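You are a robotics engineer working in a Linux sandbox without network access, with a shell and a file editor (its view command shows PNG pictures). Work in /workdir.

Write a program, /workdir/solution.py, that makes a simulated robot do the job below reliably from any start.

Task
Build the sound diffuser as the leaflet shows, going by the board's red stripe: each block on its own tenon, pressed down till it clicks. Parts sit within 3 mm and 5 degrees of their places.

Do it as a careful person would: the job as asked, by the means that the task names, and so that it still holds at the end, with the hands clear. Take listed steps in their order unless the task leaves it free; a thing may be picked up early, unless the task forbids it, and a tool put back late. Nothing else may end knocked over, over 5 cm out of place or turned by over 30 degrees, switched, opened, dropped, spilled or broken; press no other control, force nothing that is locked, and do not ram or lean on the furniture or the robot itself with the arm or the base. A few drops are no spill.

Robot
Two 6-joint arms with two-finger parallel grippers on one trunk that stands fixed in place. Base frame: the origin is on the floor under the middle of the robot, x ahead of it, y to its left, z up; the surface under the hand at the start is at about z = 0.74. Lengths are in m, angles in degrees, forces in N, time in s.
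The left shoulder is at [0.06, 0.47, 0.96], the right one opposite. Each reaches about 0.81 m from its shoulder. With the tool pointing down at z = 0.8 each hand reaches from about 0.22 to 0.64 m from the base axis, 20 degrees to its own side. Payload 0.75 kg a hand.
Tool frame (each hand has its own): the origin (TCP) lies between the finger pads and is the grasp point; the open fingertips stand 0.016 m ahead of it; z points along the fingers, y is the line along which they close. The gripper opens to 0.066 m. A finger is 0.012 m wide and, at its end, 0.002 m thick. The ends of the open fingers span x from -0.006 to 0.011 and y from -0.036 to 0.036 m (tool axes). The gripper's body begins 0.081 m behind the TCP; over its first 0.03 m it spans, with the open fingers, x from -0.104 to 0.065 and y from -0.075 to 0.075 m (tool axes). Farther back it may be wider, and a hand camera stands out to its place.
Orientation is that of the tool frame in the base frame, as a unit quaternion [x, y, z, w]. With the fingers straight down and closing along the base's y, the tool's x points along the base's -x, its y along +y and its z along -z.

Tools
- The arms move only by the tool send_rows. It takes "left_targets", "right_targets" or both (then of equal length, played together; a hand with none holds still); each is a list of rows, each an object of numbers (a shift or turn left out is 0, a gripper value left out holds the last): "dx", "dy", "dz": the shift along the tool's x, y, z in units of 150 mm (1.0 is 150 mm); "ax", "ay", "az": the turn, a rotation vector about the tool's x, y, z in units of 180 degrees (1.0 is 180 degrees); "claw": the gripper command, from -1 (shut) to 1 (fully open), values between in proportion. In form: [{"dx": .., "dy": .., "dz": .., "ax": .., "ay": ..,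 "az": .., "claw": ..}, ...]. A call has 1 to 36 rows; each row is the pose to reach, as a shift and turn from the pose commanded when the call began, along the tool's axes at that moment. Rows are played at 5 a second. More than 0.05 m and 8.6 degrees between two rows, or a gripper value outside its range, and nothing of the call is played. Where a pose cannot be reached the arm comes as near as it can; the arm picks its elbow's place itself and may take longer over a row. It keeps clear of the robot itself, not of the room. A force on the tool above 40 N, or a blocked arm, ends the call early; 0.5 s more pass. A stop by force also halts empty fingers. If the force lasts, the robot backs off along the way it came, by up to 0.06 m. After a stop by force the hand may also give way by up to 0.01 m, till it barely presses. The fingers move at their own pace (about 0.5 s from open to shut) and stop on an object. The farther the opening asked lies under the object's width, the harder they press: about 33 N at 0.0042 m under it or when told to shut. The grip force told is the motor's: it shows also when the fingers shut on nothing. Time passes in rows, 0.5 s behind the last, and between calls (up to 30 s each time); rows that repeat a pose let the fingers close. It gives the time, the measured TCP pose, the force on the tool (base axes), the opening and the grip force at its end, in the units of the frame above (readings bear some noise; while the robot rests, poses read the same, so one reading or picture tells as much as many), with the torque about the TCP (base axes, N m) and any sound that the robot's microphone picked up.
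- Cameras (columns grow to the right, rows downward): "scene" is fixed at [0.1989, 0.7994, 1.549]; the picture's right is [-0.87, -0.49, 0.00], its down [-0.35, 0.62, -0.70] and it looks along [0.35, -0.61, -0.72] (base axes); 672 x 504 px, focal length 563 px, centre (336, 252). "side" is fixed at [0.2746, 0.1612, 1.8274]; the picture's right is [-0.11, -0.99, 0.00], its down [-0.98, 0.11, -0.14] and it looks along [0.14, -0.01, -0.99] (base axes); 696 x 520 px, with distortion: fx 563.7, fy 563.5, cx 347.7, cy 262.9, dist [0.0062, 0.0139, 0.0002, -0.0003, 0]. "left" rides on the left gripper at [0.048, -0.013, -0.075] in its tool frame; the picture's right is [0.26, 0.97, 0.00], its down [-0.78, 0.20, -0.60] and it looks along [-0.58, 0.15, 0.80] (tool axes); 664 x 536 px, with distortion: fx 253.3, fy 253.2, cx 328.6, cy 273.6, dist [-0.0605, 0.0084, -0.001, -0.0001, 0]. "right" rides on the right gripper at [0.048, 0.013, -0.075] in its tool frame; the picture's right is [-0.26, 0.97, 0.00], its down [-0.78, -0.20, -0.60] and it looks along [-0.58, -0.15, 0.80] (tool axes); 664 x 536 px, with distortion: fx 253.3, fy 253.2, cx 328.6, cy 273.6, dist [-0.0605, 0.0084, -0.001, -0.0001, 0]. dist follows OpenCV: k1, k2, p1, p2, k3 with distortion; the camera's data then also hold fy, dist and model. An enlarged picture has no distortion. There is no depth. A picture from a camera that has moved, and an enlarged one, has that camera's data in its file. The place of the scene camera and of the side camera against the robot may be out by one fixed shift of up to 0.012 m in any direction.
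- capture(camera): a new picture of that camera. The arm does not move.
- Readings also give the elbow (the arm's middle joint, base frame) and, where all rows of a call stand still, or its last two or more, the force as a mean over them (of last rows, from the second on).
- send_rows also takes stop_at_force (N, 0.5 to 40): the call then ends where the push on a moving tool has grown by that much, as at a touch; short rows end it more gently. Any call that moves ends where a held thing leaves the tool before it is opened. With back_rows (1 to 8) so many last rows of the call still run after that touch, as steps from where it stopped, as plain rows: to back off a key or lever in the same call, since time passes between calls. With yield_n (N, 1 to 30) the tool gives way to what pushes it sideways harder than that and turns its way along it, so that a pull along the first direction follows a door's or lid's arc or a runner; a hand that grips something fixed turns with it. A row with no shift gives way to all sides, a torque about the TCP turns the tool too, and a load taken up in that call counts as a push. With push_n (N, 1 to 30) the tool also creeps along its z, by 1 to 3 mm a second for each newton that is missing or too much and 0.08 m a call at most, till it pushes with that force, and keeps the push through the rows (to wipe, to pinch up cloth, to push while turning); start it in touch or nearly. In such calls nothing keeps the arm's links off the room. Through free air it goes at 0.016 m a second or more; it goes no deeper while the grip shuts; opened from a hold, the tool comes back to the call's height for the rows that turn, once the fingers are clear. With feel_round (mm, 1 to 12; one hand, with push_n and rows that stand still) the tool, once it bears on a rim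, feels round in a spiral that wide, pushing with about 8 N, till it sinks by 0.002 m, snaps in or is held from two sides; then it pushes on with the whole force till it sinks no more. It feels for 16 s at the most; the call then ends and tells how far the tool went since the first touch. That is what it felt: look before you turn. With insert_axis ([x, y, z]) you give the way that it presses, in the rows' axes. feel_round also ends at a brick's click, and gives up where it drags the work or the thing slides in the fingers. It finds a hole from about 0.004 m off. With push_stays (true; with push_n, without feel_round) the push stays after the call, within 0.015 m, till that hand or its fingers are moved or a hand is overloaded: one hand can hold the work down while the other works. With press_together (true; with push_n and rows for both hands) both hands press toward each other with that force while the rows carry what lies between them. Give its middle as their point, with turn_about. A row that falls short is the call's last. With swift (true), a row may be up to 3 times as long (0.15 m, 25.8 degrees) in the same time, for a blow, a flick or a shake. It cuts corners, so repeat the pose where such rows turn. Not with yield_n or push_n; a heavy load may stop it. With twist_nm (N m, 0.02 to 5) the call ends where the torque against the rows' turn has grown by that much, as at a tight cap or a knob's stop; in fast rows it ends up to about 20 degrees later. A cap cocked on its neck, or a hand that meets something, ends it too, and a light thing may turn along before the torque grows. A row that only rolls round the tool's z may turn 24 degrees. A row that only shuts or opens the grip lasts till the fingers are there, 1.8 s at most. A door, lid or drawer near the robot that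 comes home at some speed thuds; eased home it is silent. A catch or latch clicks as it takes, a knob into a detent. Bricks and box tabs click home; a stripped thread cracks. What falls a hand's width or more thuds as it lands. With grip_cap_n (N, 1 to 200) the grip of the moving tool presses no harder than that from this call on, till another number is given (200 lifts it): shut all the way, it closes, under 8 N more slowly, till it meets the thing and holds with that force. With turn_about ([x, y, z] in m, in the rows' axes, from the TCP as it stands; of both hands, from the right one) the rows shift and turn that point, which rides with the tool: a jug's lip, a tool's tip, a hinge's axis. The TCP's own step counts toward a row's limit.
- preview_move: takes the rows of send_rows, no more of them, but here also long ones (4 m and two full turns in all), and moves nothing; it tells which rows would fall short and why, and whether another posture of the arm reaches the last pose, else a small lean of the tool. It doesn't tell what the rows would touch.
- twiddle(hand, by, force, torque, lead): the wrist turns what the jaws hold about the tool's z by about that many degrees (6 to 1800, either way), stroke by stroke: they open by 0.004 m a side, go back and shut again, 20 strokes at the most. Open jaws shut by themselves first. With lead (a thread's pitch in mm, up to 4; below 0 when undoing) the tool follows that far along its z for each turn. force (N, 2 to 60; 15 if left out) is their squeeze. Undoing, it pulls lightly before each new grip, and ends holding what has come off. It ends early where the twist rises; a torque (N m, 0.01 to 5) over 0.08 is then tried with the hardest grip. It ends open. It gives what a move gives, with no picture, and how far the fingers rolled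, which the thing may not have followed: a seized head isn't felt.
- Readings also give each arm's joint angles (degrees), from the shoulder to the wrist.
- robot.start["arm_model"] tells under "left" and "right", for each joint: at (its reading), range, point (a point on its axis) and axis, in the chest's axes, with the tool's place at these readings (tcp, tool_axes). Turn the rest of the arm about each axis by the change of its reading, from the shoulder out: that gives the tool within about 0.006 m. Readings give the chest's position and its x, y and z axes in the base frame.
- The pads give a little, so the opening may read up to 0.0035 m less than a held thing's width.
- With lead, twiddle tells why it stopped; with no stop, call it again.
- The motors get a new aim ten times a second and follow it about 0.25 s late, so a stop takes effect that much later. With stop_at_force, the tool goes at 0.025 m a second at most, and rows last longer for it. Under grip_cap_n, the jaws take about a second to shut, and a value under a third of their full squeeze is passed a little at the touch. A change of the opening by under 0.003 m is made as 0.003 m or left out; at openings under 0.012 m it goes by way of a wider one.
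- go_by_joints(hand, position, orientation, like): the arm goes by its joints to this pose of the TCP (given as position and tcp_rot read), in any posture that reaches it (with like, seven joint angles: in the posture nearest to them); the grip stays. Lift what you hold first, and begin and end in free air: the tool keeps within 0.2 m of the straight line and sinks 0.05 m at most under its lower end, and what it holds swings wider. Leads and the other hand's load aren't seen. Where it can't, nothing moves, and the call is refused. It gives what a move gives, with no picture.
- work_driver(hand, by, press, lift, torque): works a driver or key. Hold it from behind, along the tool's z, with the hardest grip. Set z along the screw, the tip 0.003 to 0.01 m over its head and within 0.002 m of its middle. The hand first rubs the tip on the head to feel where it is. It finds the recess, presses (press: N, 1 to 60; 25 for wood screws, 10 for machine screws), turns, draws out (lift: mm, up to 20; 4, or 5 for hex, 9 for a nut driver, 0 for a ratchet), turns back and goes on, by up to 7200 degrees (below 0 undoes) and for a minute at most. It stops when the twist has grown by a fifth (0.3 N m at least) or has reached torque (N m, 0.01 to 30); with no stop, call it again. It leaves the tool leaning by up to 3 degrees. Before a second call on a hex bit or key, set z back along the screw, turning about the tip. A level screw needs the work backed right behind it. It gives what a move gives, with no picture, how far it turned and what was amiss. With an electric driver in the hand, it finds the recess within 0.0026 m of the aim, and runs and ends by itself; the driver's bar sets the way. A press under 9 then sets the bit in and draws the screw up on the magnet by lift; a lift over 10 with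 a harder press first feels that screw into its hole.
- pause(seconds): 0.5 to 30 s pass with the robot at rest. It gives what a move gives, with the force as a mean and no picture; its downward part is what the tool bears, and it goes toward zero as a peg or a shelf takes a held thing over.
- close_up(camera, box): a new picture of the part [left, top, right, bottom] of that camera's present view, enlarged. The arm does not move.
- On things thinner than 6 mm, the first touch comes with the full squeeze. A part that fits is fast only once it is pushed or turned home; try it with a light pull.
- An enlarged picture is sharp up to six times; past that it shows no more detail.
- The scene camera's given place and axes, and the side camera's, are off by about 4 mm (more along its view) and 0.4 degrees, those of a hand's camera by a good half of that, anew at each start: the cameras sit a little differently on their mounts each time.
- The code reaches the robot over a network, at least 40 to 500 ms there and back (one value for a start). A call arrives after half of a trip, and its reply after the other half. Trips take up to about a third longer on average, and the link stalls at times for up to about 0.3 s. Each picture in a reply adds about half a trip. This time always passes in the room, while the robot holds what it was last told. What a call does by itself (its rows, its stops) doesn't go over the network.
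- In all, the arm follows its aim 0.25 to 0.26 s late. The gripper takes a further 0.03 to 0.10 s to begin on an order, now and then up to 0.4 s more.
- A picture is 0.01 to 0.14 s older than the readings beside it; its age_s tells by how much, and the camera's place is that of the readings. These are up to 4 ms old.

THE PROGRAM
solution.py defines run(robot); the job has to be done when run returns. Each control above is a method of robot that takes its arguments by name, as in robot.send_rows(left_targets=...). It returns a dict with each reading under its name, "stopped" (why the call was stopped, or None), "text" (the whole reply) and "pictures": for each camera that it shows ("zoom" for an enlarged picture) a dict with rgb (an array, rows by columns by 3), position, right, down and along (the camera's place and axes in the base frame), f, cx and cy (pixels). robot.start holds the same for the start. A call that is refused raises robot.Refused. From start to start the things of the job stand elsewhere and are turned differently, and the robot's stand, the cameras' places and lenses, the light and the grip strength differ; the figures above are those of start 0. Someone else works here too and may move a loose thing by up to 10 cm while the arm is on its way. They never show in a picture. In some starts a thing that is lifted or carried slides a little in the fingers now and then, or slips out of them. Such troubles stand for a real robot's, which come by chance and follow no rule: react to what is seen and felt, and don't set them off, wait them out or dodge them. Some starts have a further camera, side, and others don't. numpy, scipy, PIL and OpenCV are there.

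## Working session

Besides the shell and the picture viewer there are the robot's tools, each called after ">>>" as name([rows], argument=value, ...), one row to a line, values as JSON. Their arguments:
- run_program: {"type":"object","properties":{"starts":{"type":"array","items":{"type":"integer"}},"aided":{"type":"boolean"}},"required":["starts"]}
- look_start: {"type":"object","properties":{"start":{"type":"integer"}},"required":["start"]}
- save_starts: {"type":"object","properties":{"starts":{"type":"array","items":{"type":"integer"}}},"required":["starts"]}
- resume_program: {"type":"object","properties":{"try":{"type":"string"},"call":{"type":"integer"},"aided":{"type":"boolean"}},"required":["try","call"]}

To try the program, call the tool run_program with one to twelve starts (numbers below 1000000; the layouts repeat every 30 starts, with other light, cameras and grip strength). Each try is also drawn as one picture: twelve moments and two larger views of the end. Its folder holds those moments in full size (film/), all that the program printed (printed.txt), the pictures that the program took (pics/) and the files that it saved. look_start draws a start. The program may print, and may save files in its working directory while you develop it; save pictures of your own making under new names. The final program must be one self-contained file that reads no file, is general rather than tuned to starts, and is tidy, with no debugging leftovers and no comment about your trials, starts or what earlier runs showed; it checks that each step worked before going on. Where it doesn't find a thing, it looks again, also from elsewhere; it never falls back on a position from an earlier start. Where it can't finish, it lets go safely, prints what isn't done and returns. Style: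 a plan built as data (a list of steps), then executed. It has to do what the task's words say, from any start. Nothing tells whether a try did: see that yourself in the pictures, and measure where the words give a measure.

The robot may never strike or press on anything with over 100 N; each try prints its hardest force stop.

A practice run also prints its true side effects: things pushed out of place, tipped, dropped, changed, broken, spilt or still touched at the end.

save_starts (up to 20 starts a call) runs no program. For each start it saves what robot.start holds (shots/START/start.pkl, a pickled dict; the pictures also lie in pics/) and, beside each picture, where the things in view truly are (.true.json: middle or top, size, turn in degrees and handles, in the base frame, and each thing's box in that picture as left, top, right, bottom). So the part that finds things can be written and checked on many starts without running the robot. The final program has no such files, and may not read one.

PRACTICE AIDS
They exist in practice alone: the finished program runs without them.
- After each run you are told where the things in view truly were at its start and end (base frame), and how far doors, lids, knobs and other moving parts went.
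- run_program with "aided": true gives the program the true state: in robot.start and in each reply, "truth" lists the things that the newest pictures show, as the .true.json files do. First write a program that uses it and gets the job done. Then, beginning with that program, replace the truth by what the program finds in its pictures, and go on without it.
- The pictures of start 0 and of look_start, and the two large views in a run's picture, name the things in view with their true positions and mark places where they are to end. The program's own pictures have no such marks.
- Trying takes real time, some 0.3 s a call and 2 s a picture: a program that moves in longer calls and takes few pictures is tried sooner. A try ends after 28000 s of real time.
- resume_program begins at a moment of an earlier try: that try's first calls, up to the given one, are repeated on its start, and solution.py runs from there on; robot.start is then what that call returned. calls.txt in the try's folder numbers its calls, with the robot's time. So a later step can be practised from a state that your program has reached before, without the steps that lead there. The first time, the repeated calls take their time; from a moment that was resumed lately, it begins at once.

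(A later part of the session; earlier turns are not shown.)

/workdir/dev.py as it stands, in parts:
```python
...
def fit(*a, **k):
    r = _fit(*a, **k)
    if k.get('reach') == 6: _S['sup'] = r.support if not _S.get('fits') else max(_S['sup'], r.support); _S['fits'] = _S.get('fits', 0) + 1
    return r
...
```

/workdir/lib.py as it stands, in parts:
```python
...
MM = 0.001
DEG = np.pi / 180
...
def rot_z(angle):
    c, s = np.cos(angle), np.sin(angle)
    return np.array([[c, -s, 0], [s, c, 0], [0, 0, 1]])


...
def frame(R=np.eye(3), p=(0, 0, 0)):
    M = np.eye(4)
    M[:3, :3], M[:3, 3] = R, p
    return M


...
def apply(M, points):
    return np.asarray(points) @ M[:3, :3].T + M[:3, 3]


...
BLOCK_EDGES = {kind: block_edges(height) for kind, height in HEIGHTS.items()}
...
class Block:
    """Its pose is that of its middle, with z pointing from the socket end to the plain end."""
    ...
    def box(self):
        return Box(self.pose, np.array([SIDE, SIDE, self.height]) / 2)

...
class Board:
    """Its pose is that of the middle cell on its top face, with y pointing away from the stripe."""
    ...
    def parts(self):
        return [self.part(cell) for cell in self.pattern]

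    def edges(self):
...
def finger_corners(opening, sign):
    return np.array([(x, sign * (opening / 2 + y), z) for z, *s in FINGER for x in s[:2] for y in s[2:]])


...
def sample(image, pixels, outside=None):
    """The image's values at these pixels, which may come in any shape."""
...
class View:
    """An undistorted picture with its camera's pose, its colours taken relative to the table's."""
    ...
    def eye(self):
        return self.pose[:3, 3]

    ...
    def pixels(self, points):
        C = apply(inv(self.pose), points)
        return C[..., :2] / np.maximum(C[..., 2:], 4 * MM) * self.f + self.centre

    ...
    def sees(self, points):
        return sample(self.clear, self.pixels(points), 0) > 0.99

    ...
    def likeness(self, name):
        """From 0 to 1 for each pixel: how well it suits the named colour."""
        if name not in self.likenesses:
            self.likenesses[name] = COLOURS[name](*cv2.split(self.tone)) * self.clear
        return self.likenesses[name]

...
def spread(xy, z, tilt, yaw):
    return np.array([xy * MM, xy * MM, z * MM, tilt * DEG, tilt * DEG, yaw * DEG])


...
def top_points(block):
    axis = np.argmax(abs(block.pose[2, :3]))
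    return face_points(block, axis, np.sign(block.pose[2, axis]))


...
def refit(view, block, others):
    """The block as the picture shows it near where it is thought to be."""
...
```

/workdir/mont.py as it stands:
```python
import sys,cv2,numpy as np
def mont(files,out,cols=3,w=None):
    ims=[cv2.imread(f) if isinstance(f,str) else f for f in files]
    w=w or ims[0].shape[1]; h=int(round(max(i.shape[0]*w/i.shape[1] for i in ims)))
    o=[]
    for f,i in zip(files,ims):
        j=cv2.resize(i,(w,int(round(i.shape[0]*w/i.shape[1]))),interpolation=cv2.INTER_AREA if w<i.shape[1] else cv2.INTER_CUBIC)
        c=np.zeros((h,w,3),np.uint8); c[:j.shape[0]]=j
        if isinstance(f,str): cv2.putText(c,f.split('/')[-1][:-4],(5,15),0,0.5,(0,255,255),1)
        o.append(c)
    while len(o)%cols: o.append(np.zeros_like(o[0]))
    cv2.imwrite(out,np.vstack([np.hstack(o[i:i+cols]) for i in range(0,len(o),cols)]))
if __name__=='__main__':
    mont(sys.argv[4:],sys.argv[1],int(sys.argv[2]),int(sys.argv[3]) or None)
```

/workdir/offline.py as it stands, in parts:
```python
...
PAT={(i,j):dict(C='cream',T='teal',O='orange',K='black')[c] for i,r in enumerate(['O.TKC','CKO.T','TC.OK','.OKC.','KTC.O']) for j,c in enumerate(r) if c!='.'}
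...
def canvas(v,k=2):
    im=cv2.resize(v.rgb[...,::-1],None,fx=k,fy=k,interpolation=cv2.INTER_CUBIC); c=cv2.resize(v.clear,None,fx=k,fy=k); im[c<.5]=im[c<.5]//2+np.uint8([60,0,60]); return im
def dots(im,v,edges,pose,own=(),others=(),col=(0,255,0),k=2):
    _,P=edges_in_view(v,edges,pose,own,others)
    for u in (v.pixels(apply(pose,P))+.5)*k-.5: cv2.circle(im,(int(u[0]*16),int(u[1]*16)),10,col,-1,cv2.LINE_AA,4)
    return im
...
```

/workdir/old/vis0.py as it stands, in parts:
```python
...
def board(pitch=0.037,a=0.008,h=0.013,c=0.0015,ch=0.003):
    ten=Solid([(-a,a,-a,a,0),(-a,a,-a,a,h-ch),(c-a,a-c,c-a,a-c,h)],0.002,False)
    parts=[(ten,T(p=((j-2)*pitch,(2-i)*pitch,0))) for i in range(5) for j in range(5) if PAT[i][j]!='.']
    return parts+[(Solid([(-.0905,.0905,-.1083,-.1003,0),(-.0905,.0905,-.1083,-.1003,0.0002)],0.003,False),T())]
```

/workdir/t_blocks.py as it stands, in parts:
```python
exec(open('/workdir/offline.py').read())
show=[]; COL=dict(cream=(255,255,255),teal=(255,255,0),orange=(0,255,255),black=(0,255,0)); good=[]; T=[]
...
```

```bash
cd /workdir && sed -n 135,400p runs/016_start0/log.txt | grep -v "^ *look\|find_blocks -> ()" | cut -c1-190 | head -190
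```

```text
  seat_block((0, 4)) #80 t109
   move l [[465.0, 375.5, 797.4] y-178.2 t179.2] off[-1.9, 0.3, -5.7, 0.1, 0.7, -0.1] F[-1.0, -0.0, -8.0] w33.9 #81
   move l [[431.6, 116.2, 816.2] y174.9 t178.9] off[3.3, 2.2, -0.2, 0.3, -0.6, 0.1] F[-14.0, 13.0, 2.0] w33.9 #82
     gauge -> [[3.4, 0.1, 10.8] y-179.9 t176.8] sup0.63 fits27 
     follow_board -> <Fit [[364.3, 199.3, 761.7] y-95.0 t0.2] sup0.74 seen1008> 
    sight_seat -> ([[435.7, 118.7, 784.1] y175.2 t176.6], [ -0.38   0.2  -31.72  -0.3    2.91   0.24]) 
   move l [[435.7, 118.7, 801.1] y175.2 t176.6] off[0.8, -0.4, 0.3, 0.1, -0.1, 0.0] F[-14.0, 12.0, 2.0] w33.9 #84
     gauge -> [[2.7, 0.0, 11.4] y-179.9 t179.4] sup0.72 fits1 
     follow_board -> <Fit [[364.5, 199.2, 761.5] y-95.0 t0.1] sup0.70 seen931> 
    sight_seat -> ([[434.6, 118.8, 785.1] y175.2 t179.5], [ -0.71   0.37 -16.49  -0.27  -2.82  -0.03]) 
   move l [[434.6, 118.8, 802.1] y175.2 t179.5] off[-0.5, -0.4, -2.8, 0.2, 0.4, 0.1] F[15.0, -14.0, -6.0] w33.9 #86
     gauge -> [[2.7, 0.0, 11.4] y-179.8 t179.4] sup0.74 fits1 
     follow_board -> <Fit [[364.5, 199.5, 761.2] y-95.0 t0.1] sup0.73 seen891> 
    sight_seat -> ([[434.6, 119.0, 784.5] y175.2 t179.4], [  0.62   0.56 -14.81  -0.12  -0.29  -0.08]) 
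   move l [[434.6, 119.0, 781.5] y175.2 t179.4] off[-0.2, -0.3, 4.2, -0.2, -0.2, 0.1] F[2.0, -3.0, 11.0] w33.9 #88
     gauge -> [[2.6, 0.0, 11.5] y-179.9 t179.3] sup0.75 fits1 
     follow_board -> <Fit [[364.6, 199.4, 761.5] y-94.9 t0.4] sup0.72 seen760> 
    sight_seat -> ([[434.9, 119.1, 784.3] y175.3 t178.9], [ 0.23  0.55 -1.24  0.28  0.64 -0.07]) 
  press_home((0, 4)) #90 t120
   move l [[433.3, 119.8, 816.9] y175.3 t179.2] off[0.1, -0.5, 1.8, -0.0, -0.1, -0.1] F[-0.0, 0.0, -8.0] w43.0 #91
   move l [[436.2, 119.0, 812.9] y175.3 t179.2] off[0.2, -0.6, 0.7, -0.4, -0.4, -0.0] F[-11.0, 9.0, 4.0] w43.0 #92
   move l [[436.2, 119.0, 795.9] y175.3 t179.2] off[1.4, -0.4, 5.9, -0.3, -0.4, -0.1] F[-2.0, 3.0, 12.0] w0.0 #94
   HEARD snap #95
   move l [[436.2, 119.0, 792.9] y175.3 t179.2] off[1.6, -0.8, 7.4, -0.5, -0.6, -0.1] F[5.0, -3.0, 17.0] w0.0 #95
   move l [[436.2, 119.0, 827.9] y175.3 t179.2] off[0.9, -1.4, 3.1, -0.3, -0.3, -0.1] F[-2.0, 1.0, -9.0] w0.0 #96
 fit_block((1, 0)) #97 t128
  pick(<cream [0.462, 0.518, 0.756] tilt1 m0.64 e1>, <G left open65 cost0.0>) #97 t128
   move l [[465.3, 517.7, 840.7] y-178.9 t179.3] off[-0.3, -4.5, -4.1, -0.7, 0.3, -0.2] F[-14.0, -1.0, 1.0] w66.1 #98
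     find_blocks -> (<cream [0.463, 0.442, 0.757] tilt2 m0.57 e0>) 
    note_blocks -> v100 cream4 teal4 orange5 black5 
   move l [[463.9, 516.9, 800.0] y-178.6 t178.8] off[-2.9, 0.7, 0.3, -0.3, 0.3, 0.1] F[2.0, -0.0, 5.0] w66.1 #101
   move l [[463.9, 517.3, 771.6] y-178.7 t179.0] off[0.2, -0.8, 1.0, -0.1, -0.3, -0.0] F[-10.0, 0.0, 5.0] w66.1 #104
   move l [[465.2, 515.9, 796.4] y-178.8 t178.6] off[0.6, 0.4, 2.2, 0.1, -0.3, 0.3] F[-1.0, 0.0, -10.0] w33.9 #106
    gauge -> [[-0.1, 0.0, 18.7] y179.6 t174.6] sup0.60 fits27 
  seat_block((1, 0)) #107 t137
   move l [[465.9, 516.3, 806.9] y-178.5 t178.3] off[1.8, -0.3, 3.5, -0.1, -0.7, -0.1] F[6.0, 0.0, -7.0] w33.9 #108
   move l [[409.4, 269.8, 823.6] y174.7 t174.6] off[1.8, 2.4, 2.0, 0.3, -0.4, 0.2] F[-12.0, 8.0, 2.0] w33.9 #109
     gauge -> [[3.7, 0.1, 14.3] y179.9 t179.3] sup0.70 fits27 
     follow_board -> <Fit [[361.8, 198.1, 762.6] y-94.9 t0.3] sup0.75 seen871> 
    sight_seat -> ([[408.6, 268.1, 789.2] y175.0 t179.4], [ -0.12  -4.44 -36.92  -0.64  -5.48   0.06]) 
   move l [[408.6, 268.1, 806.2] y175.0 t179.4] off[0.5, -0.5, 2.1, -0.0, -0.0, -0.1] F[12.0, -6.0, -5.0] w33.9 #111
     gauge -> [[3.7, 0.1, 14.4] y-180.0 t179.3] sup0.74 fits1 
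     follow_board -> <Fit [[361.8, 198.7, 762.2] y-94.8 t0.5] sup0.83 seen671> 
    sight_seat -> ([[408.5, 268.8, 789.0] y175.2 t179.3], [ -0.63   1.24 -19.28   0.24   0.03   0.26]) 
   move l [[408.5, 268.8, 806.0] y175.2 t179.3] off[-0.2, 0.7, 0.1, 0.1, -0.2, 0.3] F[2.0, -0.0, 5.0] w33.9 #113
     gauge -> [[3.8, 0.0, 14.0] y-179.9 t179.3] sup0.68 fits27 
     follow_board -> <Fit [[361.8, 198.8, 762.1] y-94.8 t0.4] sup0.83 seen622> 
    sight_seat -> ([[408.6, 268.9, 788.4] y175.2 t179.3], [  0.2   -0.53 -17.63   0.07   0.29  -0.28]) 
   move l [[408.6, 268.9, 785.4] y175.2 t179.3] off[0.1, -0.4, 4.1, -0.1, -0.1, -0.2] F[-10.0, 7.0, 13.0] w33.9 #115
     gauge -> [[3.5, 0.1, 14.6] y-180.0 t179.5] sup0.75 fits1 
     follow_board -> <Fit [[361.9, 198.8, 762.1] y-94.9 t0.4] sup0.84 seen534> 
    sight_seat -> ([[408.6, 268.8, 788.9] y175.1 t179.6], [-0.24  0.3  -0.6  -0.07  0.36  0.1 ]) 
  press_home((1, 0)) #117 t146
   move l [[409.4, 268.4, 817.0] y175.0 t179.1] off[0.2, 0.3, -0.9, 0.2, 0.1, -0.3] F[-1.0, 2.0, -10.0] w51.1 #118
   move l [[408.9, 268.9, 813.0] y175.0 t179.1] off[0.5, -0.5, -0.1, 0.1, 0.1, -0.1] F[3.0, -2.0, 5.0] w51.1 #119
   move l [[408.9, 268.9, 796.0] y175.0 t179.1] off[0.3, -0.2, 6.6, -0.2, -0.6, 0.1] F[-4.0, 3.0, 18.0] w0.0 #121
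   HEARD snap #122
   move l [[408.9, 268.9, 793.0] y175.0 t179.1] off[2.5, -1.5, 8.8, -0.2, -0.9, -0.2] F[-11.0, 7.0, 16.0] w0.0 #122
   move l [[408.9, 268.9, 828.0] y175.0 t179.1] off[1.1, 1.0, -1.3, 0.2, -0.2, -0.4] F[-0.0, 1.0, -9.0] w0.0 #123
 fit_block((2, 1)) #124 t154
  pick(<cream [0.463, 0.442, 0.757] tilt2 m0.57 e1>, <G left open65 cost0.0>) #124 t154
   move l [[465.9, 442.5, 841.9] y-178.7 t178.7] off[-0.0, -0.4, -2.4, -0.4, 0.4, -0.1] F[-12.0, 1.0, 2.0] w66.1 #125
    note_blocks -> v127 cream3 teal4 orange5 black5 
   move l [[466.2, 443.2, 799.2] y-178.7 t178.9] off[-0.4, -1.7, -0.6, -0.2, -0.1, -0.1] F[2.0, 0.0, 5.0] w66.1 #128
   move l [[466.5, 443.6, 770.9] y-178.8 t179.0] off[-1.0, -1.3, 0.5, -0.0, 0.2, -0.0] F[-4.0, 1.0, 5.0] w66.1 #131
   move l [[467.5, 442.2, 795.2] y-178.8 t178.7] off[-1.2, -1.0, -2.9, 0.1, 0.5, 0.0] F[-0.0, 0.0, -9.0] w33.9 #133
    gauge -> [[-1.1, 0.7, 17.7] y-180.0 t173.4] sup0.52 fits27 
  seat_block((2, 1)) #134 t162
   move l [[466.3, 441.2, 806.0] y-178.8 t179.1] off[-1.5, 0.3, -3.3, 0.1, 0.4, -0.1] F[-0.0, 2.0, -9.0] w33.9 #135
   move l [[366.0, 235.0, 835.8] y175.1 t173.4] off[1.8, 2.8, 1.8, 0.5, -0.9, 0.0] F[-11.0, 8.0, 1.0] w33.9 #136
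     gauge -> [[3.1, 0.2, 13.1] y179.8 t179.9] sup0.58 fits27 
     follow_board -> <Fit [[362.2, 197.9, 762.1] y-94.9 t0.1] sup0.80 seen1028> 
    sight_seat -> ([[368.5, 234.3, 787.2] y174.9 t179.9], [  3.13  -3.93 -50.78  -1.03  -5.75  -0.32]) 
   move l [[368.5, 234.3, 817.2] y174.9 t179.9] off[-1.3, -1.6, 0.3, -0.0, 0.2, -0.0] F[4.0, -2.0, 5.0] w33.9 #138
     gauge -> [[3.0, 0.1, 13.2] y180.0 t179.8] sup0.69 fits27 
     follow_board -> <Fit [[362.4, 198.7, 761.5] y-95.0 t0.2] sup0.81 seen986> 
    sight_seat -> ([[368.7, 235.2, 786.7] y175.0 t179.9], [  1.55   2.57 -30.79  -0.    -0.07   0.11]) 
   move l [[368.7, 235.2, 816.7] y175.0 t179.9] off[0.3, 0.2, 0.1, 0.1, -0.1, -0.1] F[5.0, -4.0, 2.0] w33.9 #140
     gauge -> [[3.1, 0.0, 13.2] y-180.0 t179.7] sup0.64 fits27 
     follow_board -> <Fit [[362.4, 198.6, 761.5] y-95.0 t0.3] sup0.81 seen938> 
    sight_seat -> ([[368.7, 235.2, 786.7] y175.1 t179.9], [ -0.27  -0.28 -30.07  -0.11  -0.02   0.22]) 
   move l [[368.7, 235.2, 802.7] y175.1 t179.9] off[0.7, -0.1, 0.1, -0.2, -0.3, 0.2] F[2.0, -0.0, 5.0] w33.9 #142
   move l [[368.7, 235.2, 803.7] y175.1 t179.9] off[-0.4, -1.4, -0.1, 0.1, -0.0, -0.2] F[-1.0, 1.0, -9.0] w33.9 #143
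     gauge -> [[3.1, 0.0, 13.0] y-179.9 t179.8] sup0.68 fits27 
     follow_board -> <Fit [[362.4, 198.7, 761.5] y-95.0 t0.3] sup0.79 seen945> 
    sight_seat -> ([[368.8, 235.3, 786.5] y175.1 t179.9], [  0.47   1.5  -17.12   0.08   0.17   0.16]) 
   move l [[368.8, 235.3, 802.5] y175.1 t179.9] off[-0.2, -0.8, 0.6, -0.1, 0.1, -0.2] F[-8.0, 5.0, 4.0] w33.9 #145
     gauge -> [[3.1, 0.0, 13.1] y-179.9 t179.8] sup0.67 fits27 
     follow_board -> <Fit [[362.4, 198.8, 761.5] y-95.0 t0.3] sup0.78 seen947> 
    sight_seat -> ([[368.8, 235.3, 786.6] y175.1 t179.9], [  0.17   0.94 -16.49   0.08  -0.13   0.23]) 
   move l [[368.8, 235.3, 783.6] y175.1 t179.9] off[1.8, -1.0, 10.4, -0.7, -0.8, -0.1] F[-5.0, 5.0, 26.0] w34.3 #147
     gauge -> [[3.8, -0.1, 11.2] y-179.5 t176.4] sup0.69 fits27 
     follow_board -> <Fit [[362.8, 198.8, 761.3] y-95.0 t0.3] sup0.77 seen928> 
    sight_seat -> ([[369.3, 235.6, 784.8] y175.6 t176.7], [-0.3   1.1  -9.44 -0.48 -2.41  0.57]) 
   move l [[368.8, 235.3, 820.6] y175.1 t179.9] off[0.6, -0.8, 2.1, -0.4, -0.4, 0.2] F[-0.0, 1.0, -9.0] w34.3 #149
     gauge -> [[4.8, -0.0, 10.1] y-179.7 t177.8] sup0.66 fits27 
     follow_board -> <Fit [[361.8, 198.9, 761.7] y-94.9 t0.2] sup0.81 seen922> 
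    sight_seat -> ([[370.1, 235.6, 783.6] y175.4 t177.8], [ -0.17   0.77 -38.9   -0.79   2.22   0.06]) 
   move l [[370.1, 235.6, 813.6] y175.4 t177.8] off[0.2, 1.2, 1.2, 0.1, -0.0, -0.1] F[-8.0, 5.0, 4.0] w34.3 #151
     gauge -> [[3.9, -0.0, 11.0] y-179.7 t176.2] sup0.64 fits27 
     follow_board -> <Fit [[362.1, 198.7, 761.8] y-94.8 t0.1] sup0.79 seen943> 
    sight_seat -> ([[368.5, 235.6, 785.0] y175.6 t176.3], [  0.27  -1.48 -30.18  -0.73  -5.21   0.32]) 
   move l [[368.5, 235.6, 815.0] y175.6 t176.3] off[1.1, -1.6, 1.9, -0.2, -0.1, -0.0] F[11.0, -8.0, -5.0] w34.3 #153
     gauge -> [[3.9, 0.0, 11.0] y-179.8 t175.8] sup0.66 fits27 
     follow_board -> <Fit [[362.0, 199.2, 761.4] y-94.9 t0.2] sup0.83 seen962> 
    sight_seat -> ([[368.4, 236.1, 784.7] y175.4 t176.1], [ -1.22   2.1  -32.24   0.06  -0.07  -0.13]) 
   move l [[368.4, 236.1, 814.7] y175.4 t176.1] off[1.0, -0.2, 0.6, -0.0, -0.4, 0.0] F[7.0, -7.0, -4.0] w34.3 #155
     gauge -> [[3.8, 0.1, 11.1] y-179.9 t175.8] sup0.66 fits27 
     follow_board -> <Fit [[362.0, 199.3, 761.4] y-94.8 t0.2] sup0.82 seen953> 
    sight_seat -> ([[368.3, 236.1, 784.8] y175.4 t176.0], [ -1.3    0.18 -30.53  -0.18   0.47  -0.07]) 
   move l [[368.3, 236.1, 814.8] y175.4 t176.0] off[-0.6, 0.1, -0.1, -0.0, 0.1, -0.0] F[-2.0, 1.0, 4.0] w34.3 #157
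     gauge -> [[4.0, 0.0, 10.9] y-179.9 t175.6] sup0.60 fits27 
     follow_board -> <Fit [[362.0, 199.2, 761.5] y-94.8 t0.2] sup0.82 seen921> 
    sight_seat -> ([[368.4, 236.1, 784.7] y175.4 t175.8], [  0.83  -0.14 -30.05  -0.07  -0.28   0.05]) 
   move l [[368.4, 236.1, 800.7] y175.4 t175.8] off[0.2, 0.0, -0.9, 0.2, 0.1, 0.1] F[2.0, -0.0, 5.0] w34.3 #159
   move l [[368.4, 236.1, 801.7] y175.4 t175.8] off[-0.8, -0.6, -1.8, -0.0, 0.3, 0.1] F[9.0, -7.0, -7.0] w34.3 #160
     gauge -> [[3.9, 0.0, 10.8] y-179.9 t176.0] sup0.71 fits27 
     follow_board -> <Fit [[362.0, 199.2, 761.3] y-94.8 t0.3] sup0.80 seen921> 
    sight_seat -> ([[368.5, 236.1, 784.3] y175.5 t176.3], [  0.83   0.71 -15.55   0.25   0.12  -0.03]) 
   move l [[368.5, 236.1, 800.3] y175.5 t176.3] off[-0.3, 0.1, -0.6, -0.2, 0.0, -0.1] F[-10.0, 6.0, 2.0] w34.3 #162
     gauge -> [[3.9, 0.0, 10.8] y-179.9 t176.1] sup0.71 fits27 
     follow_board -> <Fit [[362.2, 199.3, 761.4] y-94.8 t0.2] sup0.80 seen916> 
    sight_seat -> ([[368.6, 236.1, 784.4] y175.4 t176.3], [  0.43  -0.01 -15.24   0.21  -0.07   0.05]) 
   move l [[368.6, 236.1, 781.4] y175.4 t176.3] off[-0.0, 0.1, 4.2, -0.1, 0.1, -0.1] F[-8.0, 7.0, 17.0] w34.3 #164
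     gauge -> [[3.7, 0.1, 11.1] y180.0 t176.0] sup0.71 fits27 
     follow_board -> <Fit [[362.3, 199.6, 761.4] y-94.7 t0.2] sup0.79 seen911> 
    sight_seat -> ([[368.5, 236.4, 784.8] y175.4 t176.3], [-0.09  0.18 -0.85  0.03 -0.01  0.03]) 
  press_home((2, 1)) #166 t185
   move l [[369.3, 234.7, 817.2] y175.5 t175.9] off[-0.1, -0.3, -1.5, 0.3, 0.3, -0.1] F[-1.0, 0.0, -8.0] w51.1 #167
   move l [[368.3, 236.7, 813.2] y175.5 t175.9] off[0.3, -0.8, -0.4, -0.0, -0.2, -0.2] F[10.0, -9.0, -5.0] w51.1 #168
   HEARD snap #170
   move l [[368.3, 236.7, 796.2] y175.5 t175.9] off[1.2, -0.9, 5.4, -0.3, -0.5, 0.3] F[-2.0, 2.0, 20.0] w0.0 #170
   move l [[368.3, 236.7, 828.2] y175.5 t175.9] off[-0.3, -0.7, -0.6, 0.0, 0.2, 0.1] F[0.0, 0.0, -9.0] w0.0 #171
 fit_block((3, 3)) #172 t191
  pick(<cream [0.352, -0.111, 0.753] tilt0 m0.94 e1>, <G left open65 cost5.0>) #172 t191
   move l [[351.1, -105.8, 836.4] y-79.8 t160.0] off[1.9, 1.6, -4.8, 0.7, -0.4, 0.1] F[-13.0, 24.0, 1.0] w65.8 #173
    note_blocks -> v175 cream2 teal4 orange5 black5 
   move l [[347.3, -103.2, 792.9] y-80.4 t160.2] off[0.9, -1.1, 0.3, -0.0, 0.0, 0.3] F[2.0, -3.0, 5.0] w65.8 #176
   move l [[347.4, -102.8, 763.4] y-80.4 t160.3] off[-0.6, 1.4, -1.7, 0.2, 0.1, -0.1] F[2.0, -3.0, 5.0] w65.8 #179
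   move l [[346.6, -100.7, 783.2] y-80.5 t160.7] off[-1.2, 2.9, -8.8, 0.9, 0.5, 0.3] F[-1.0, 1.0, -8.0] w33.9 #181
    gauge -> [[4.7, 0.1, 11.8] y-90.2 t160.7] sup0.81 fits1 
  seat_block((3, 3)) #182 t202
   move l [[330.7, 164.9, 814.6] y175.1 t160.7] off[-3.3, 0.8, -1.9, -0.0, 0.6, 0.3] F[12.0, -10.0, -7.0] w33.9 #183
     gauge -> [[4.5, 0.1, 11.5] y-90.2 t160.0] sup0.88 fits1 
     follow_board -> <Fit [[363.1, 198.4, 761.4] y-94.8 t0.3] sup0.76 seen1394> 
    sight_seat -> ([[331.2, 163.7, 782.4] y175.1 t160.2], [  3.93  -1.89 -30.33   0.17  -0.19  -0.38]) 
   move l [[331.2, 163.7, 799.4] y175.1 t160.2] off[3.8, -2.1, 4.7, -0.8, -1.0, -0.1] F[-10.0, 9.0, 4.0] w33.9 #185
     gauge -> [[4.6, 0.1, 11.5] y-90.2 t160.2] sup0.86 fits1 
     follow_board -> <Fit [[363.3, 198.9, 761.4] y-94.7 t0.5] sup0.75 seen1512> 
    sight_seat -> ([[331.3, 164.2, 782.2] y175.2 t160.6], [ -3.95   2.95 -21.73   0.92   0.61   0.2 ]) 
   move l [[331.3, 164.2, 799.2] y175.2 t160.6] off[-2.2, 1.5, -1.3, 0.3, 0.2, 0.3] F[2.0, -1.0, 5.0] w33.9 #187
     gauge -> [[4.5, 0.1, 11.3] y-90.2 t159.6] sup0.89 fits1 
     follow_board -> <Fit [[363.0, 198.9, 761.3] y-94.7 t0.3] sup0.74 seen1484> 
    sight_seat -> ([[331.1, 164.2, 782.1] y175.1 t159.9], [  1.86  -1.58 -15.77  -0.28   0.49  -0.33]) 
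   move l [[331.1, 164.2, 799.1] y175.1 t159.9] off[-0.5, 0.6, -0.0, 0.3, 0.1, -0.4] F[-10.0, 10.0, 2.0] w33.9 #189
     gauge -> [[4.4, 0.0, 11.4] y-90.2 t159.3] sup0.88 fits1 
     follow_board -> <Fit [[363.0, 198.7, 761.1] y-94.8 t0.4] sup0.74 seen1490> 
    sight_seat -> ([[331.0, 164.0, 782.0] y175.1 t159.6], [  0.23  -0.86 -17.06  -0.15   0.22   0.3 ]) 
   move l [[331.0, 164.0, 779.0] y175.1 t159.6] off[0.8, -0.5, 5.3, -0.2, -0.2, -0.2] F[-4.0, 6.0, 15.0] w33.9 #191
     gauge -> [[4.5, 0.1, 11.3] y-90.1 t159.4] sup0.89 fits1 
     follow_board -> <Fit [[363.5, 198.9, 761.2] y-94.8 t0.3] sup0.71 seen1556> 
    sight_seat -> ([[331.5, 164.2, 781.9] y175.2 t159.7], [-0.31  0.64 -2.31  0.1   0.07  0.29]) 
  press_home((3, 3)) #193 t212
   move l [[332.5, 162.6, 814.7] y174.7 t160.0] off[0.6, -0.8, 0.8, -0.3, -0.1, -0.1] F[-2.0, 1.0, -8.0] w45.1 #194
   move l [[332.7, 164.2, 810.7] y174.7 t160.0] off[0.4, -0.1, -0.1, -0.1, -0.0, -0.1] F[2.0, -2.0, 4.0] w45.1 #195
   move l [[332.7, 164.2, 793.7] y174.7 t160.0] off[2.1, -0.5, 7.9, -0.4, -0.5, 0.0] F[-0.0, 3.0, 17.0] w0.0 #197
   move l [[332.7, 164.2, 790.7] y174.7 t160.0] off[2.2, -0.4, 10.8, -0.4, -0.5, 0.0] F[-4.0, 7.0, 21.0] w0.0 #198
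   move l [[332.7, 164.2, 787.7] y174.7 t160.0] off[2.3, -0.6, 13.8, -0.5, -0.5, 0.0] F[-1.0, 4.0, 26.0] w0.0 #199
   move l [[332.7, 164.2, 784.7] y174.7 t160.0] off[2.5, -0.8, 16.7, -0.7, -0.6, 0.1] F[0.0, 6.0, 31.0] w0.0 #200
   move l [[332.7, 164.2, 825.7] y174.7 t160.0] off[-0.2, -0.4, -0.5, -0.1, -0.0, -0.1] F[0.0, 0.0, -8.0] w0.0 #201
  !! fit_block the block did not click
 recover() #202 t222
  move l [[333.2, 163.1, 857.8] y174.6 t160.2] off[-0.3, -0.5, 0.3, -0.3, -0.1, -0.3] F[-1.0, 0.0, -8.0] w65.8 #203
  check_board() #203 t223
   move l [[361.1, 215.3, 1009.4] y138.2 t180.0] off[-1.7, 0.8, 0.2, -0.3, -0.3, 0.3] F[0.0, -1.0, -8.0] w65.8 #204
    follow_board -> <Fit [[360.9, 197.0, 761.3] y-94.9 t0.5] sup0.75 seen1721> 
    note_blocks -> v205 cream1 teal4 orange5 black5 
  take_stock([0.333, 0.163, 0.828]) #205 t225
   move l [[332.7, 179.7, 987.4] y131.7 t180.0] off[0.5, 0.2, -0.1, 0.0, -0.1, -0.3] F[0.0, 0.0, 6.0] w65.8 #206
    note_blocks -> v207 cream1 teal4 orange5 black5 
 fit_block((3, 3)) #207 t227
  press_home((3, 3)) #207 t227
   move l [[333.2, 179.9, 817.0] y131.4 t179.9] off[0.9, -0.1, 1.5, 0.2, -0.2, 0.3] F[2.0, -1.0, 6.0] w65.8 #208
   move l [[323.5, 160.3, 813.0] y131.4 t179.9] off[2.0, -2.4, 0.6, -0.1, -0.2, 0.1] F[-8.0, 9.0, 1.0] w65.8 #209
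   HEARD snap #211
   move l [[323.5, 160.3, 796.0] y131.4 t179.9] off[1.6, -1.5, 5.0, -0.3, -0.3, -0.2] F[-1.0, -2.0, 14.0] w0.0 #211
   move l [[323.5, 160.3, 828.0] y131.4 t179.9] off[0.1, -0.3, -0.3, 0.2, 0.2, -0.0] F[-1.0, 0.0, -9.0] w0.0 #212
 fit_block((4, 2)) #213 t236
   plan_move -> (<G right open65 cost0.8>, [[330.0, -30.0, 752.0] y-75.0 t0.0]) 
  pick(<cream [0.46, -0.027, 0.755] tilt2 m0.58 e1>, <G right open65 cost0.8>) #213 t236
```

```bash
cd /workdir && awk '/#213 t236/{f=1} f' runs/016_start0/log.txt | grep -v "^ *look\|find_blocks -> ()\|move " | cut -c1-190 | head -50; cat > devview.py <<'E'
exec(open('/workdir/offline.py').read())
import os
def views(run):
    d=glob.glob(f'/workdir/runs/{run}*')[0]; out={}
    with open(d+'/views.pkl','rb') as f:
        while True:
            try: r=pickle.load(f)
            except EOFError: break
            r['file']=f"{d}/pics/{r['n']:03d}_{r['side']}.png"; out[r['n']]=r
    return out
def view_of(r):
    pic=dict(r['pic']); pic['rgb']=cv2.imread(r['file'])[...,::-1].copy()
    v=View(pic,r['pose']@r['mount'],[apply(r['pose'],finger_corners(r['width'],s)) for s in(-1,1)]); return v
def world(r):
    return [Block(*b) for b in r['blocks']], r['board'] and Board(r['board'][0],PAT,r['board'][1])
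def draw(r,k=2):
    v=view_of(r); im=canvas(v,k); bs,board=world(r)
    for b in bs: dots(im,v,BLOCK_EDGES[b.kind],b.pose,(),[o.box() for o in bs if o is not b],(0,255,0),k)
    if board: dots(im,v,board.edges(),board.pose,Board(np.eye(4),PAT,board.filled).parts(),(),(255,255,0),k)
    if r['held']: dots(im,v,BLOCK_EDGES[r['held'][0]],r['pose']@r['held'][1],(),(),(0,0,255),k)
    cv2.putText(im,f"{r['n']} {r['side']}",(10,30),0,1,(0,255,255),2)
    return im
if __name__=='__main__' and len(sys.argv)>2:
    V=views(sys.argv[1]); ns=[int(a) for a in sys.argv[2:]]
    mont([draw(V[n])[:800] for n in ns],'/workdir/view/m.png',min(len(ns),2 if len(ns)<=4 else 3),660 if len(ns)<=4 else 440)
E
ls runs/016_start0/pics | grep png | tr '\n' ' ' | cut -c1-400
```

```text
 fit_block((4, 2)) #213 t236
  pick(<cream [0.46, -0.027, 0.755] tilt2 m0.58 e1>, <G right open65 cost0.8>) #213 t236
    note_blocks -> v217 cream0 teal4 orange5 black5 
   !! pick the cream block is not where it was
  !! fit_block the cream block is not where it was
 recover() #217 t246
  check_board() #219 t248
    follow_board -> <Fit [[360.9, 197.0, 761.3] y-94.9 t0.4] sup0.75 seen1729> 
    note_blocks -> v222 cream0 teal4 orange5 black5 
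  take_stock([0.452, -0.027, 0.836]) #222 t256
     find_blocks -> (<cream [0.469, -0.028, 0.756] tilt0 m0.57 e0>) 
    note_blocks -> v225 cream1 teal4 orange5 black5 
 fit_block((4, 2)) #225 t261
  pick(<cream [0.469, -0.028, 0.756] tilt0 m0.57 e1>, <G left open51 cost7.1>) #225 t261
    note_blocks -> v229 cream1 teal4 orange5 black5 
   !! pick the grasp planned for the cream block no longer suits
  !! fit_block the grasp planned for the cream block no longer suits
 recover() #229 t269
  check_board() #231 t271
    follow_board -> <Fit [[360.8, 196.9, 761.1] y-94.9 t0.4] sup0.76 seen1743> 
    note_blocks -> v233 cream1 teal4 orange5 black5 
  take_stock([0.47, -0.023, 0.835]) #233 t276
    note_blocks -> v236 cream1 teal4 orange5 black5 
  check_board() #238 t284
    follow_board -> <Fit [[361.1, 197.1, 761.3] y-94.9 t0.4] sup0.75 seen1733> 
    note_blocks -> v241 cream1 teal4 orange5 black5 
  take_stock([0.448, -0.069, 0.978]) #241 t289
    note_blocks -> v244 cream1 teal4 orange5 black5 
 fit_block((4, 2)) #244 t294
  pick(<cream [0.471, -0.028, 0.755] tilt2 m0.62 e1>, <G right open57 cost1.9>) #244 t294
     find_blocks -> (<teal [0.536, -0.026, 0.766] tilt0 m0.88 e0>) 
    note_blocks -> v247 cream1 teal4 orange5 black5 
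   !! pick the cream block is not where it was
  !! fit_block the cream block is not where it was
 recover() #249 t302
  check_board() #251 t304
    follow_board -> <Fit [[361.2, 197.1, 761.3] y-94.9 t0.5] sup0.75 seen1714> 
    note_blocks -> v254 cream0 teal4 orange5 black5 
  take_stock([0.465, -0.023, 0.801]) #254 t312
    note_blocks -> v257 cream0 teal4 orange5 black5 
     find_blocks -> (<teal [0.53, -0.033, 0.764] tilt2 m0.86 e0>, <orange [0.597, -0.035, 0.776] tilt1 m0.71 e0>, <black [0.595, -0.106, 0.787] tilt1 m0.60 e0>) 
    note_blocks -> v260 cream0 teal4 orange5 black5 
    note_blocks -> v263 cream0 teal4 orange5 black5 
     find_blocks -> (<orange [0.526, -0.097, 0.78] tilt2 m0.53 e0>) 
    note_blocks -> v266 cream0 teal4 orange5 black5 
     find_blocks -> (<cream [0.459, -0.027, 0.755] tilt1 m0.49 e0>) 
    note_blocks -> v268 cream1 teal4 orange5 black5 
 fit_block((4, 2)) #268 t338
  pick(<cream [0.459, -0.027, 0.755] tilt1 m0.49 e1>, <G left open47 cost5.9>) #268 t338
     find_blocks -> (<cream [0.466, -0.026, 0.754] tilt0 m0.45 e0>) 
000_left.png 000_right.png 000_scene.png 000_side.png 001_scene.png 002_scene.png 005_left.png 008_left.png 011_left.png 014_left.png 017_left.png 019_left.png 021_left.png 024_left.png 026_left.png 029_left.png 031_left.png 034_left.png 036_left.png 038_left.png 041_left.png 044_left.png 046_left.png 060_left.png 064_right.png 066_right.png 069_right.png 071_right.png 074_right.png 076_right.png 
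```

```bash
cd /workdir && python3 - <<'E'
p='devview.py'; s=open(p).read()
s=s.replace("""r['file']=f"{d}/pics/{r['n']:03d}_{r['side']}.png"; out[r['n']]=r""","""out[r['n']]=r
    files=sorted([f for f in glob.glob(d+'/pics/*.png') if f.endswith(('left.png','right.png')) and not os.path.basename(f).startswith('000')],key=lambda f:int(os.path.basename(f).split('_')[0]))
    for r,f in zip(out.values(),files): r['file']=f; assert r['side'] in f""")
open(p,'w').write(s)
E
python3 devview.py 016 73 80 217 247; head -12 runs/016_start0/calls.txt | cut -c1-200
```

```text
1 0.1 s capture
2 0.3 s capture
3 2.8 s send_rows
4 4.9 s send_rows
5 5.0 s capture
6 8.0 s send_rows
7 8.1 s capture
8 13.3 s send_rows
9 13.4 s capture
10 16.6 s send_rows
11 17.4 s send_rows
12 17.5 s capture
```

View /workdir/view/m.png

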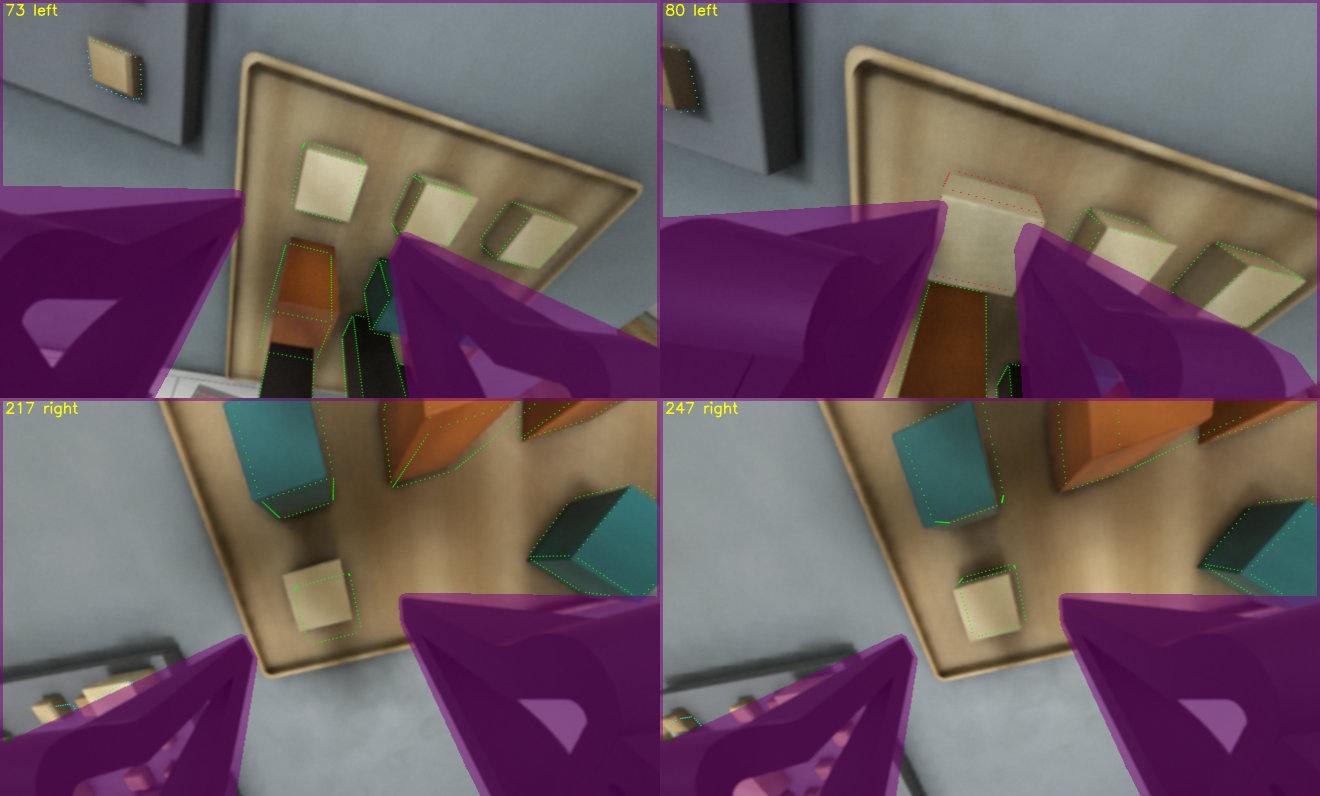

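```bash
cd /workdir && cat > /tmp/a.py <<'E'
exec(open('/workdir/devview.py').read().split("if __name__")[0])
V=views('016')
for n in (16,22,28,73,75,100,175,217,225,229,247):
    r=V[n]; v=view_of(r); bs,board=world(r)
    for t in r['truth']:
        if t['name']!='low block' or t['centre'][2]>.76: continue
        c=np.array(t['centre'])
        if not v.sees(c[None]).all(): continue
        best=None
        for dx in(-8,-4,0,4):
          for dy in (-8,-4,0,4):
            b=refit(v,Block('cream',frame(rot_z(t['yaw']*DEG),c+np.array([dx,dy,0])*MM)),[]); f=fit(v,BLOCK_EDGES['cream'],b.pose,spread(4,2.5,1,5),reach=2)
            if best is None or f.support>best[0]: best=(f.support,b)
        s,b=best; top=sample(v.tone,v.pixels(top_points(b))); ring=apply(b.pose,[(30*MM*np.cos(a),30*MM*np.sin(a),-12*MM) for a in np.arange(0,6.2,.4)])
        print(n,r['side'],(b.at-c)/MM,'sup %.2f merit %.2f'%(s,b.merit),'top',top.mean(0),'ptp %.2f'%np.ptp(top[:,0]),'like %.2f'%sample(v.likeness('cream'),v.pixels(top_points(b))).mean(),'ring',np.median(sample(v.tone,v.pixels(ring)),0))
E
python3 /tmp/a.py
```

```text
16 left [  1.44 -11.32  -4.48] sup 0.79 merit 0.98 top [0.37 0.34 0.04] ptp 0.11 like 1.00 ring [-0.06  0.48  0.04]
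16 left [-0.89 -9.77  0.04] sup 0.58 merit 0.54 top [0.35 0.36 0.04] ptp 0.17 like 1.00 ring [0.05 0.44 0.05]
16 left [-3.7  -9.34  1.9 ] sup 0.69 merit 0.48 top [0.38 0.36 0.04] ptp 0.17 like 0.62 ring [-0.01  0.45  0.04]
22 left [ -2.55 -11.59   1.72] sup 0.49 merit 0.41 top [0.08 0.41 0.06] ptp 0.13 like 0.68 ring [-0.38  0.51  0.05]
22 left [ 9.17 -8.02  1.55] sup 0.56 merit 0.00 top [-0.14  0.46  0.04] ptp 0.81 like 0.48 ring [-0.46  0.5   0.04]
28 left [-11.96  -3.64   0.9 ] sup 0.56 merit 0.61 top [0.18 0.41 0.06] ptp 0.16 like 0.82 ring [-0.04  0.49  0.06]
28 left [-11.17  -1.59  -1.31] sup 0.77 merit 0.98 top [0.28 0.34 0.05] ptp 0.14 like 1.00 ring [-0.11  0.02  0.  ]
73 left [ 0.25 -6.31 -0.14] sup 0.53 merit 0.54 top [0.15 0.4  0.06] ptp 0.17 like 0.79 ring [-0.19  0.52  0.06]
73 left [-0.97 -5.13 -0.52] sup 0.59 merit 0.67 top [0.25 0.38 0.05] ptp 0.19 like 0.95 ring [-0.05  0.47  0.05]
73 left [-2.48 -5.19  0.15] sup 0.67 merit 0.83 top [0.33 0.35 0.04] ptp 0.22 like 1.00 ring [-0.05  0.48  0.05]
75 left [ 1.81 -4.9  -0.95] sup 0.54 merit 0.28 top [0.11 0.4  0.07] ptp 0.18 like 0.74 ring [-0.24  0.52  0.06]
75 left [-0.71 -4.83 -0.59] sup 0.53 merit 0.00 top [0.1  0.36 0.05] ptp 1.29 like 0.71 ring [-0.12  0.47  0.05]
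75 left [-1.99 -5.13 -0.24] sup 0.60 merit 0.63 top [0.25 0.35 0.05] ptp 0.26 like 0.99 ring [-0.06  0.48  0.05]
100 left [-0.87 -7.19  0.99] sup 0.68 merit 0.85 top [0.37 0.35 0.05] ptp 0.19 like 1.00 ring [-0.01  0.48  0.04]
100 left [-1.84 -6.86  1.05] sup 0.58 merit 0.29 top [0.38 0.36 0.04] ptp 0.16 like 1.00 ring [0.13 0.44 0.05]
175 left [-4.68 -1.6  -0.48] sup 0.88 merit 0.60 top [-0.04  0.38  0.06] ptp 0.37 like 0.68 ring [-0.25  0.03  0.  ]
217 right [-0.75 -1.07  0.57] sup 0.71 merit 0.14 top [-0.1   0.45  0.07] ptp 0.32 like 0.31 ring [-0.39  0.52  0.05]
225 right [-1.4  -5.09  1.4 ] sup 0.60 merit 0.68 top [0.25 0.37 0.05] ptp 0.15 like 1.00 ring [-0.01  0.45  0.05]
229 left [-4.39 -3.36 -2.12] sup 0.64 merit 0.32 top [0.   0.39 0.05] ptp 0.44 like 0.63 ring [-0.13  0.44  0.04]
247 right [-3.3   0.18 -6.1 ] sup 0.68 merit 0.49 top [0.02 0.4  0.06] ptp 0.31 like 0.62 ring [-0.27  0.48  0.04]
```

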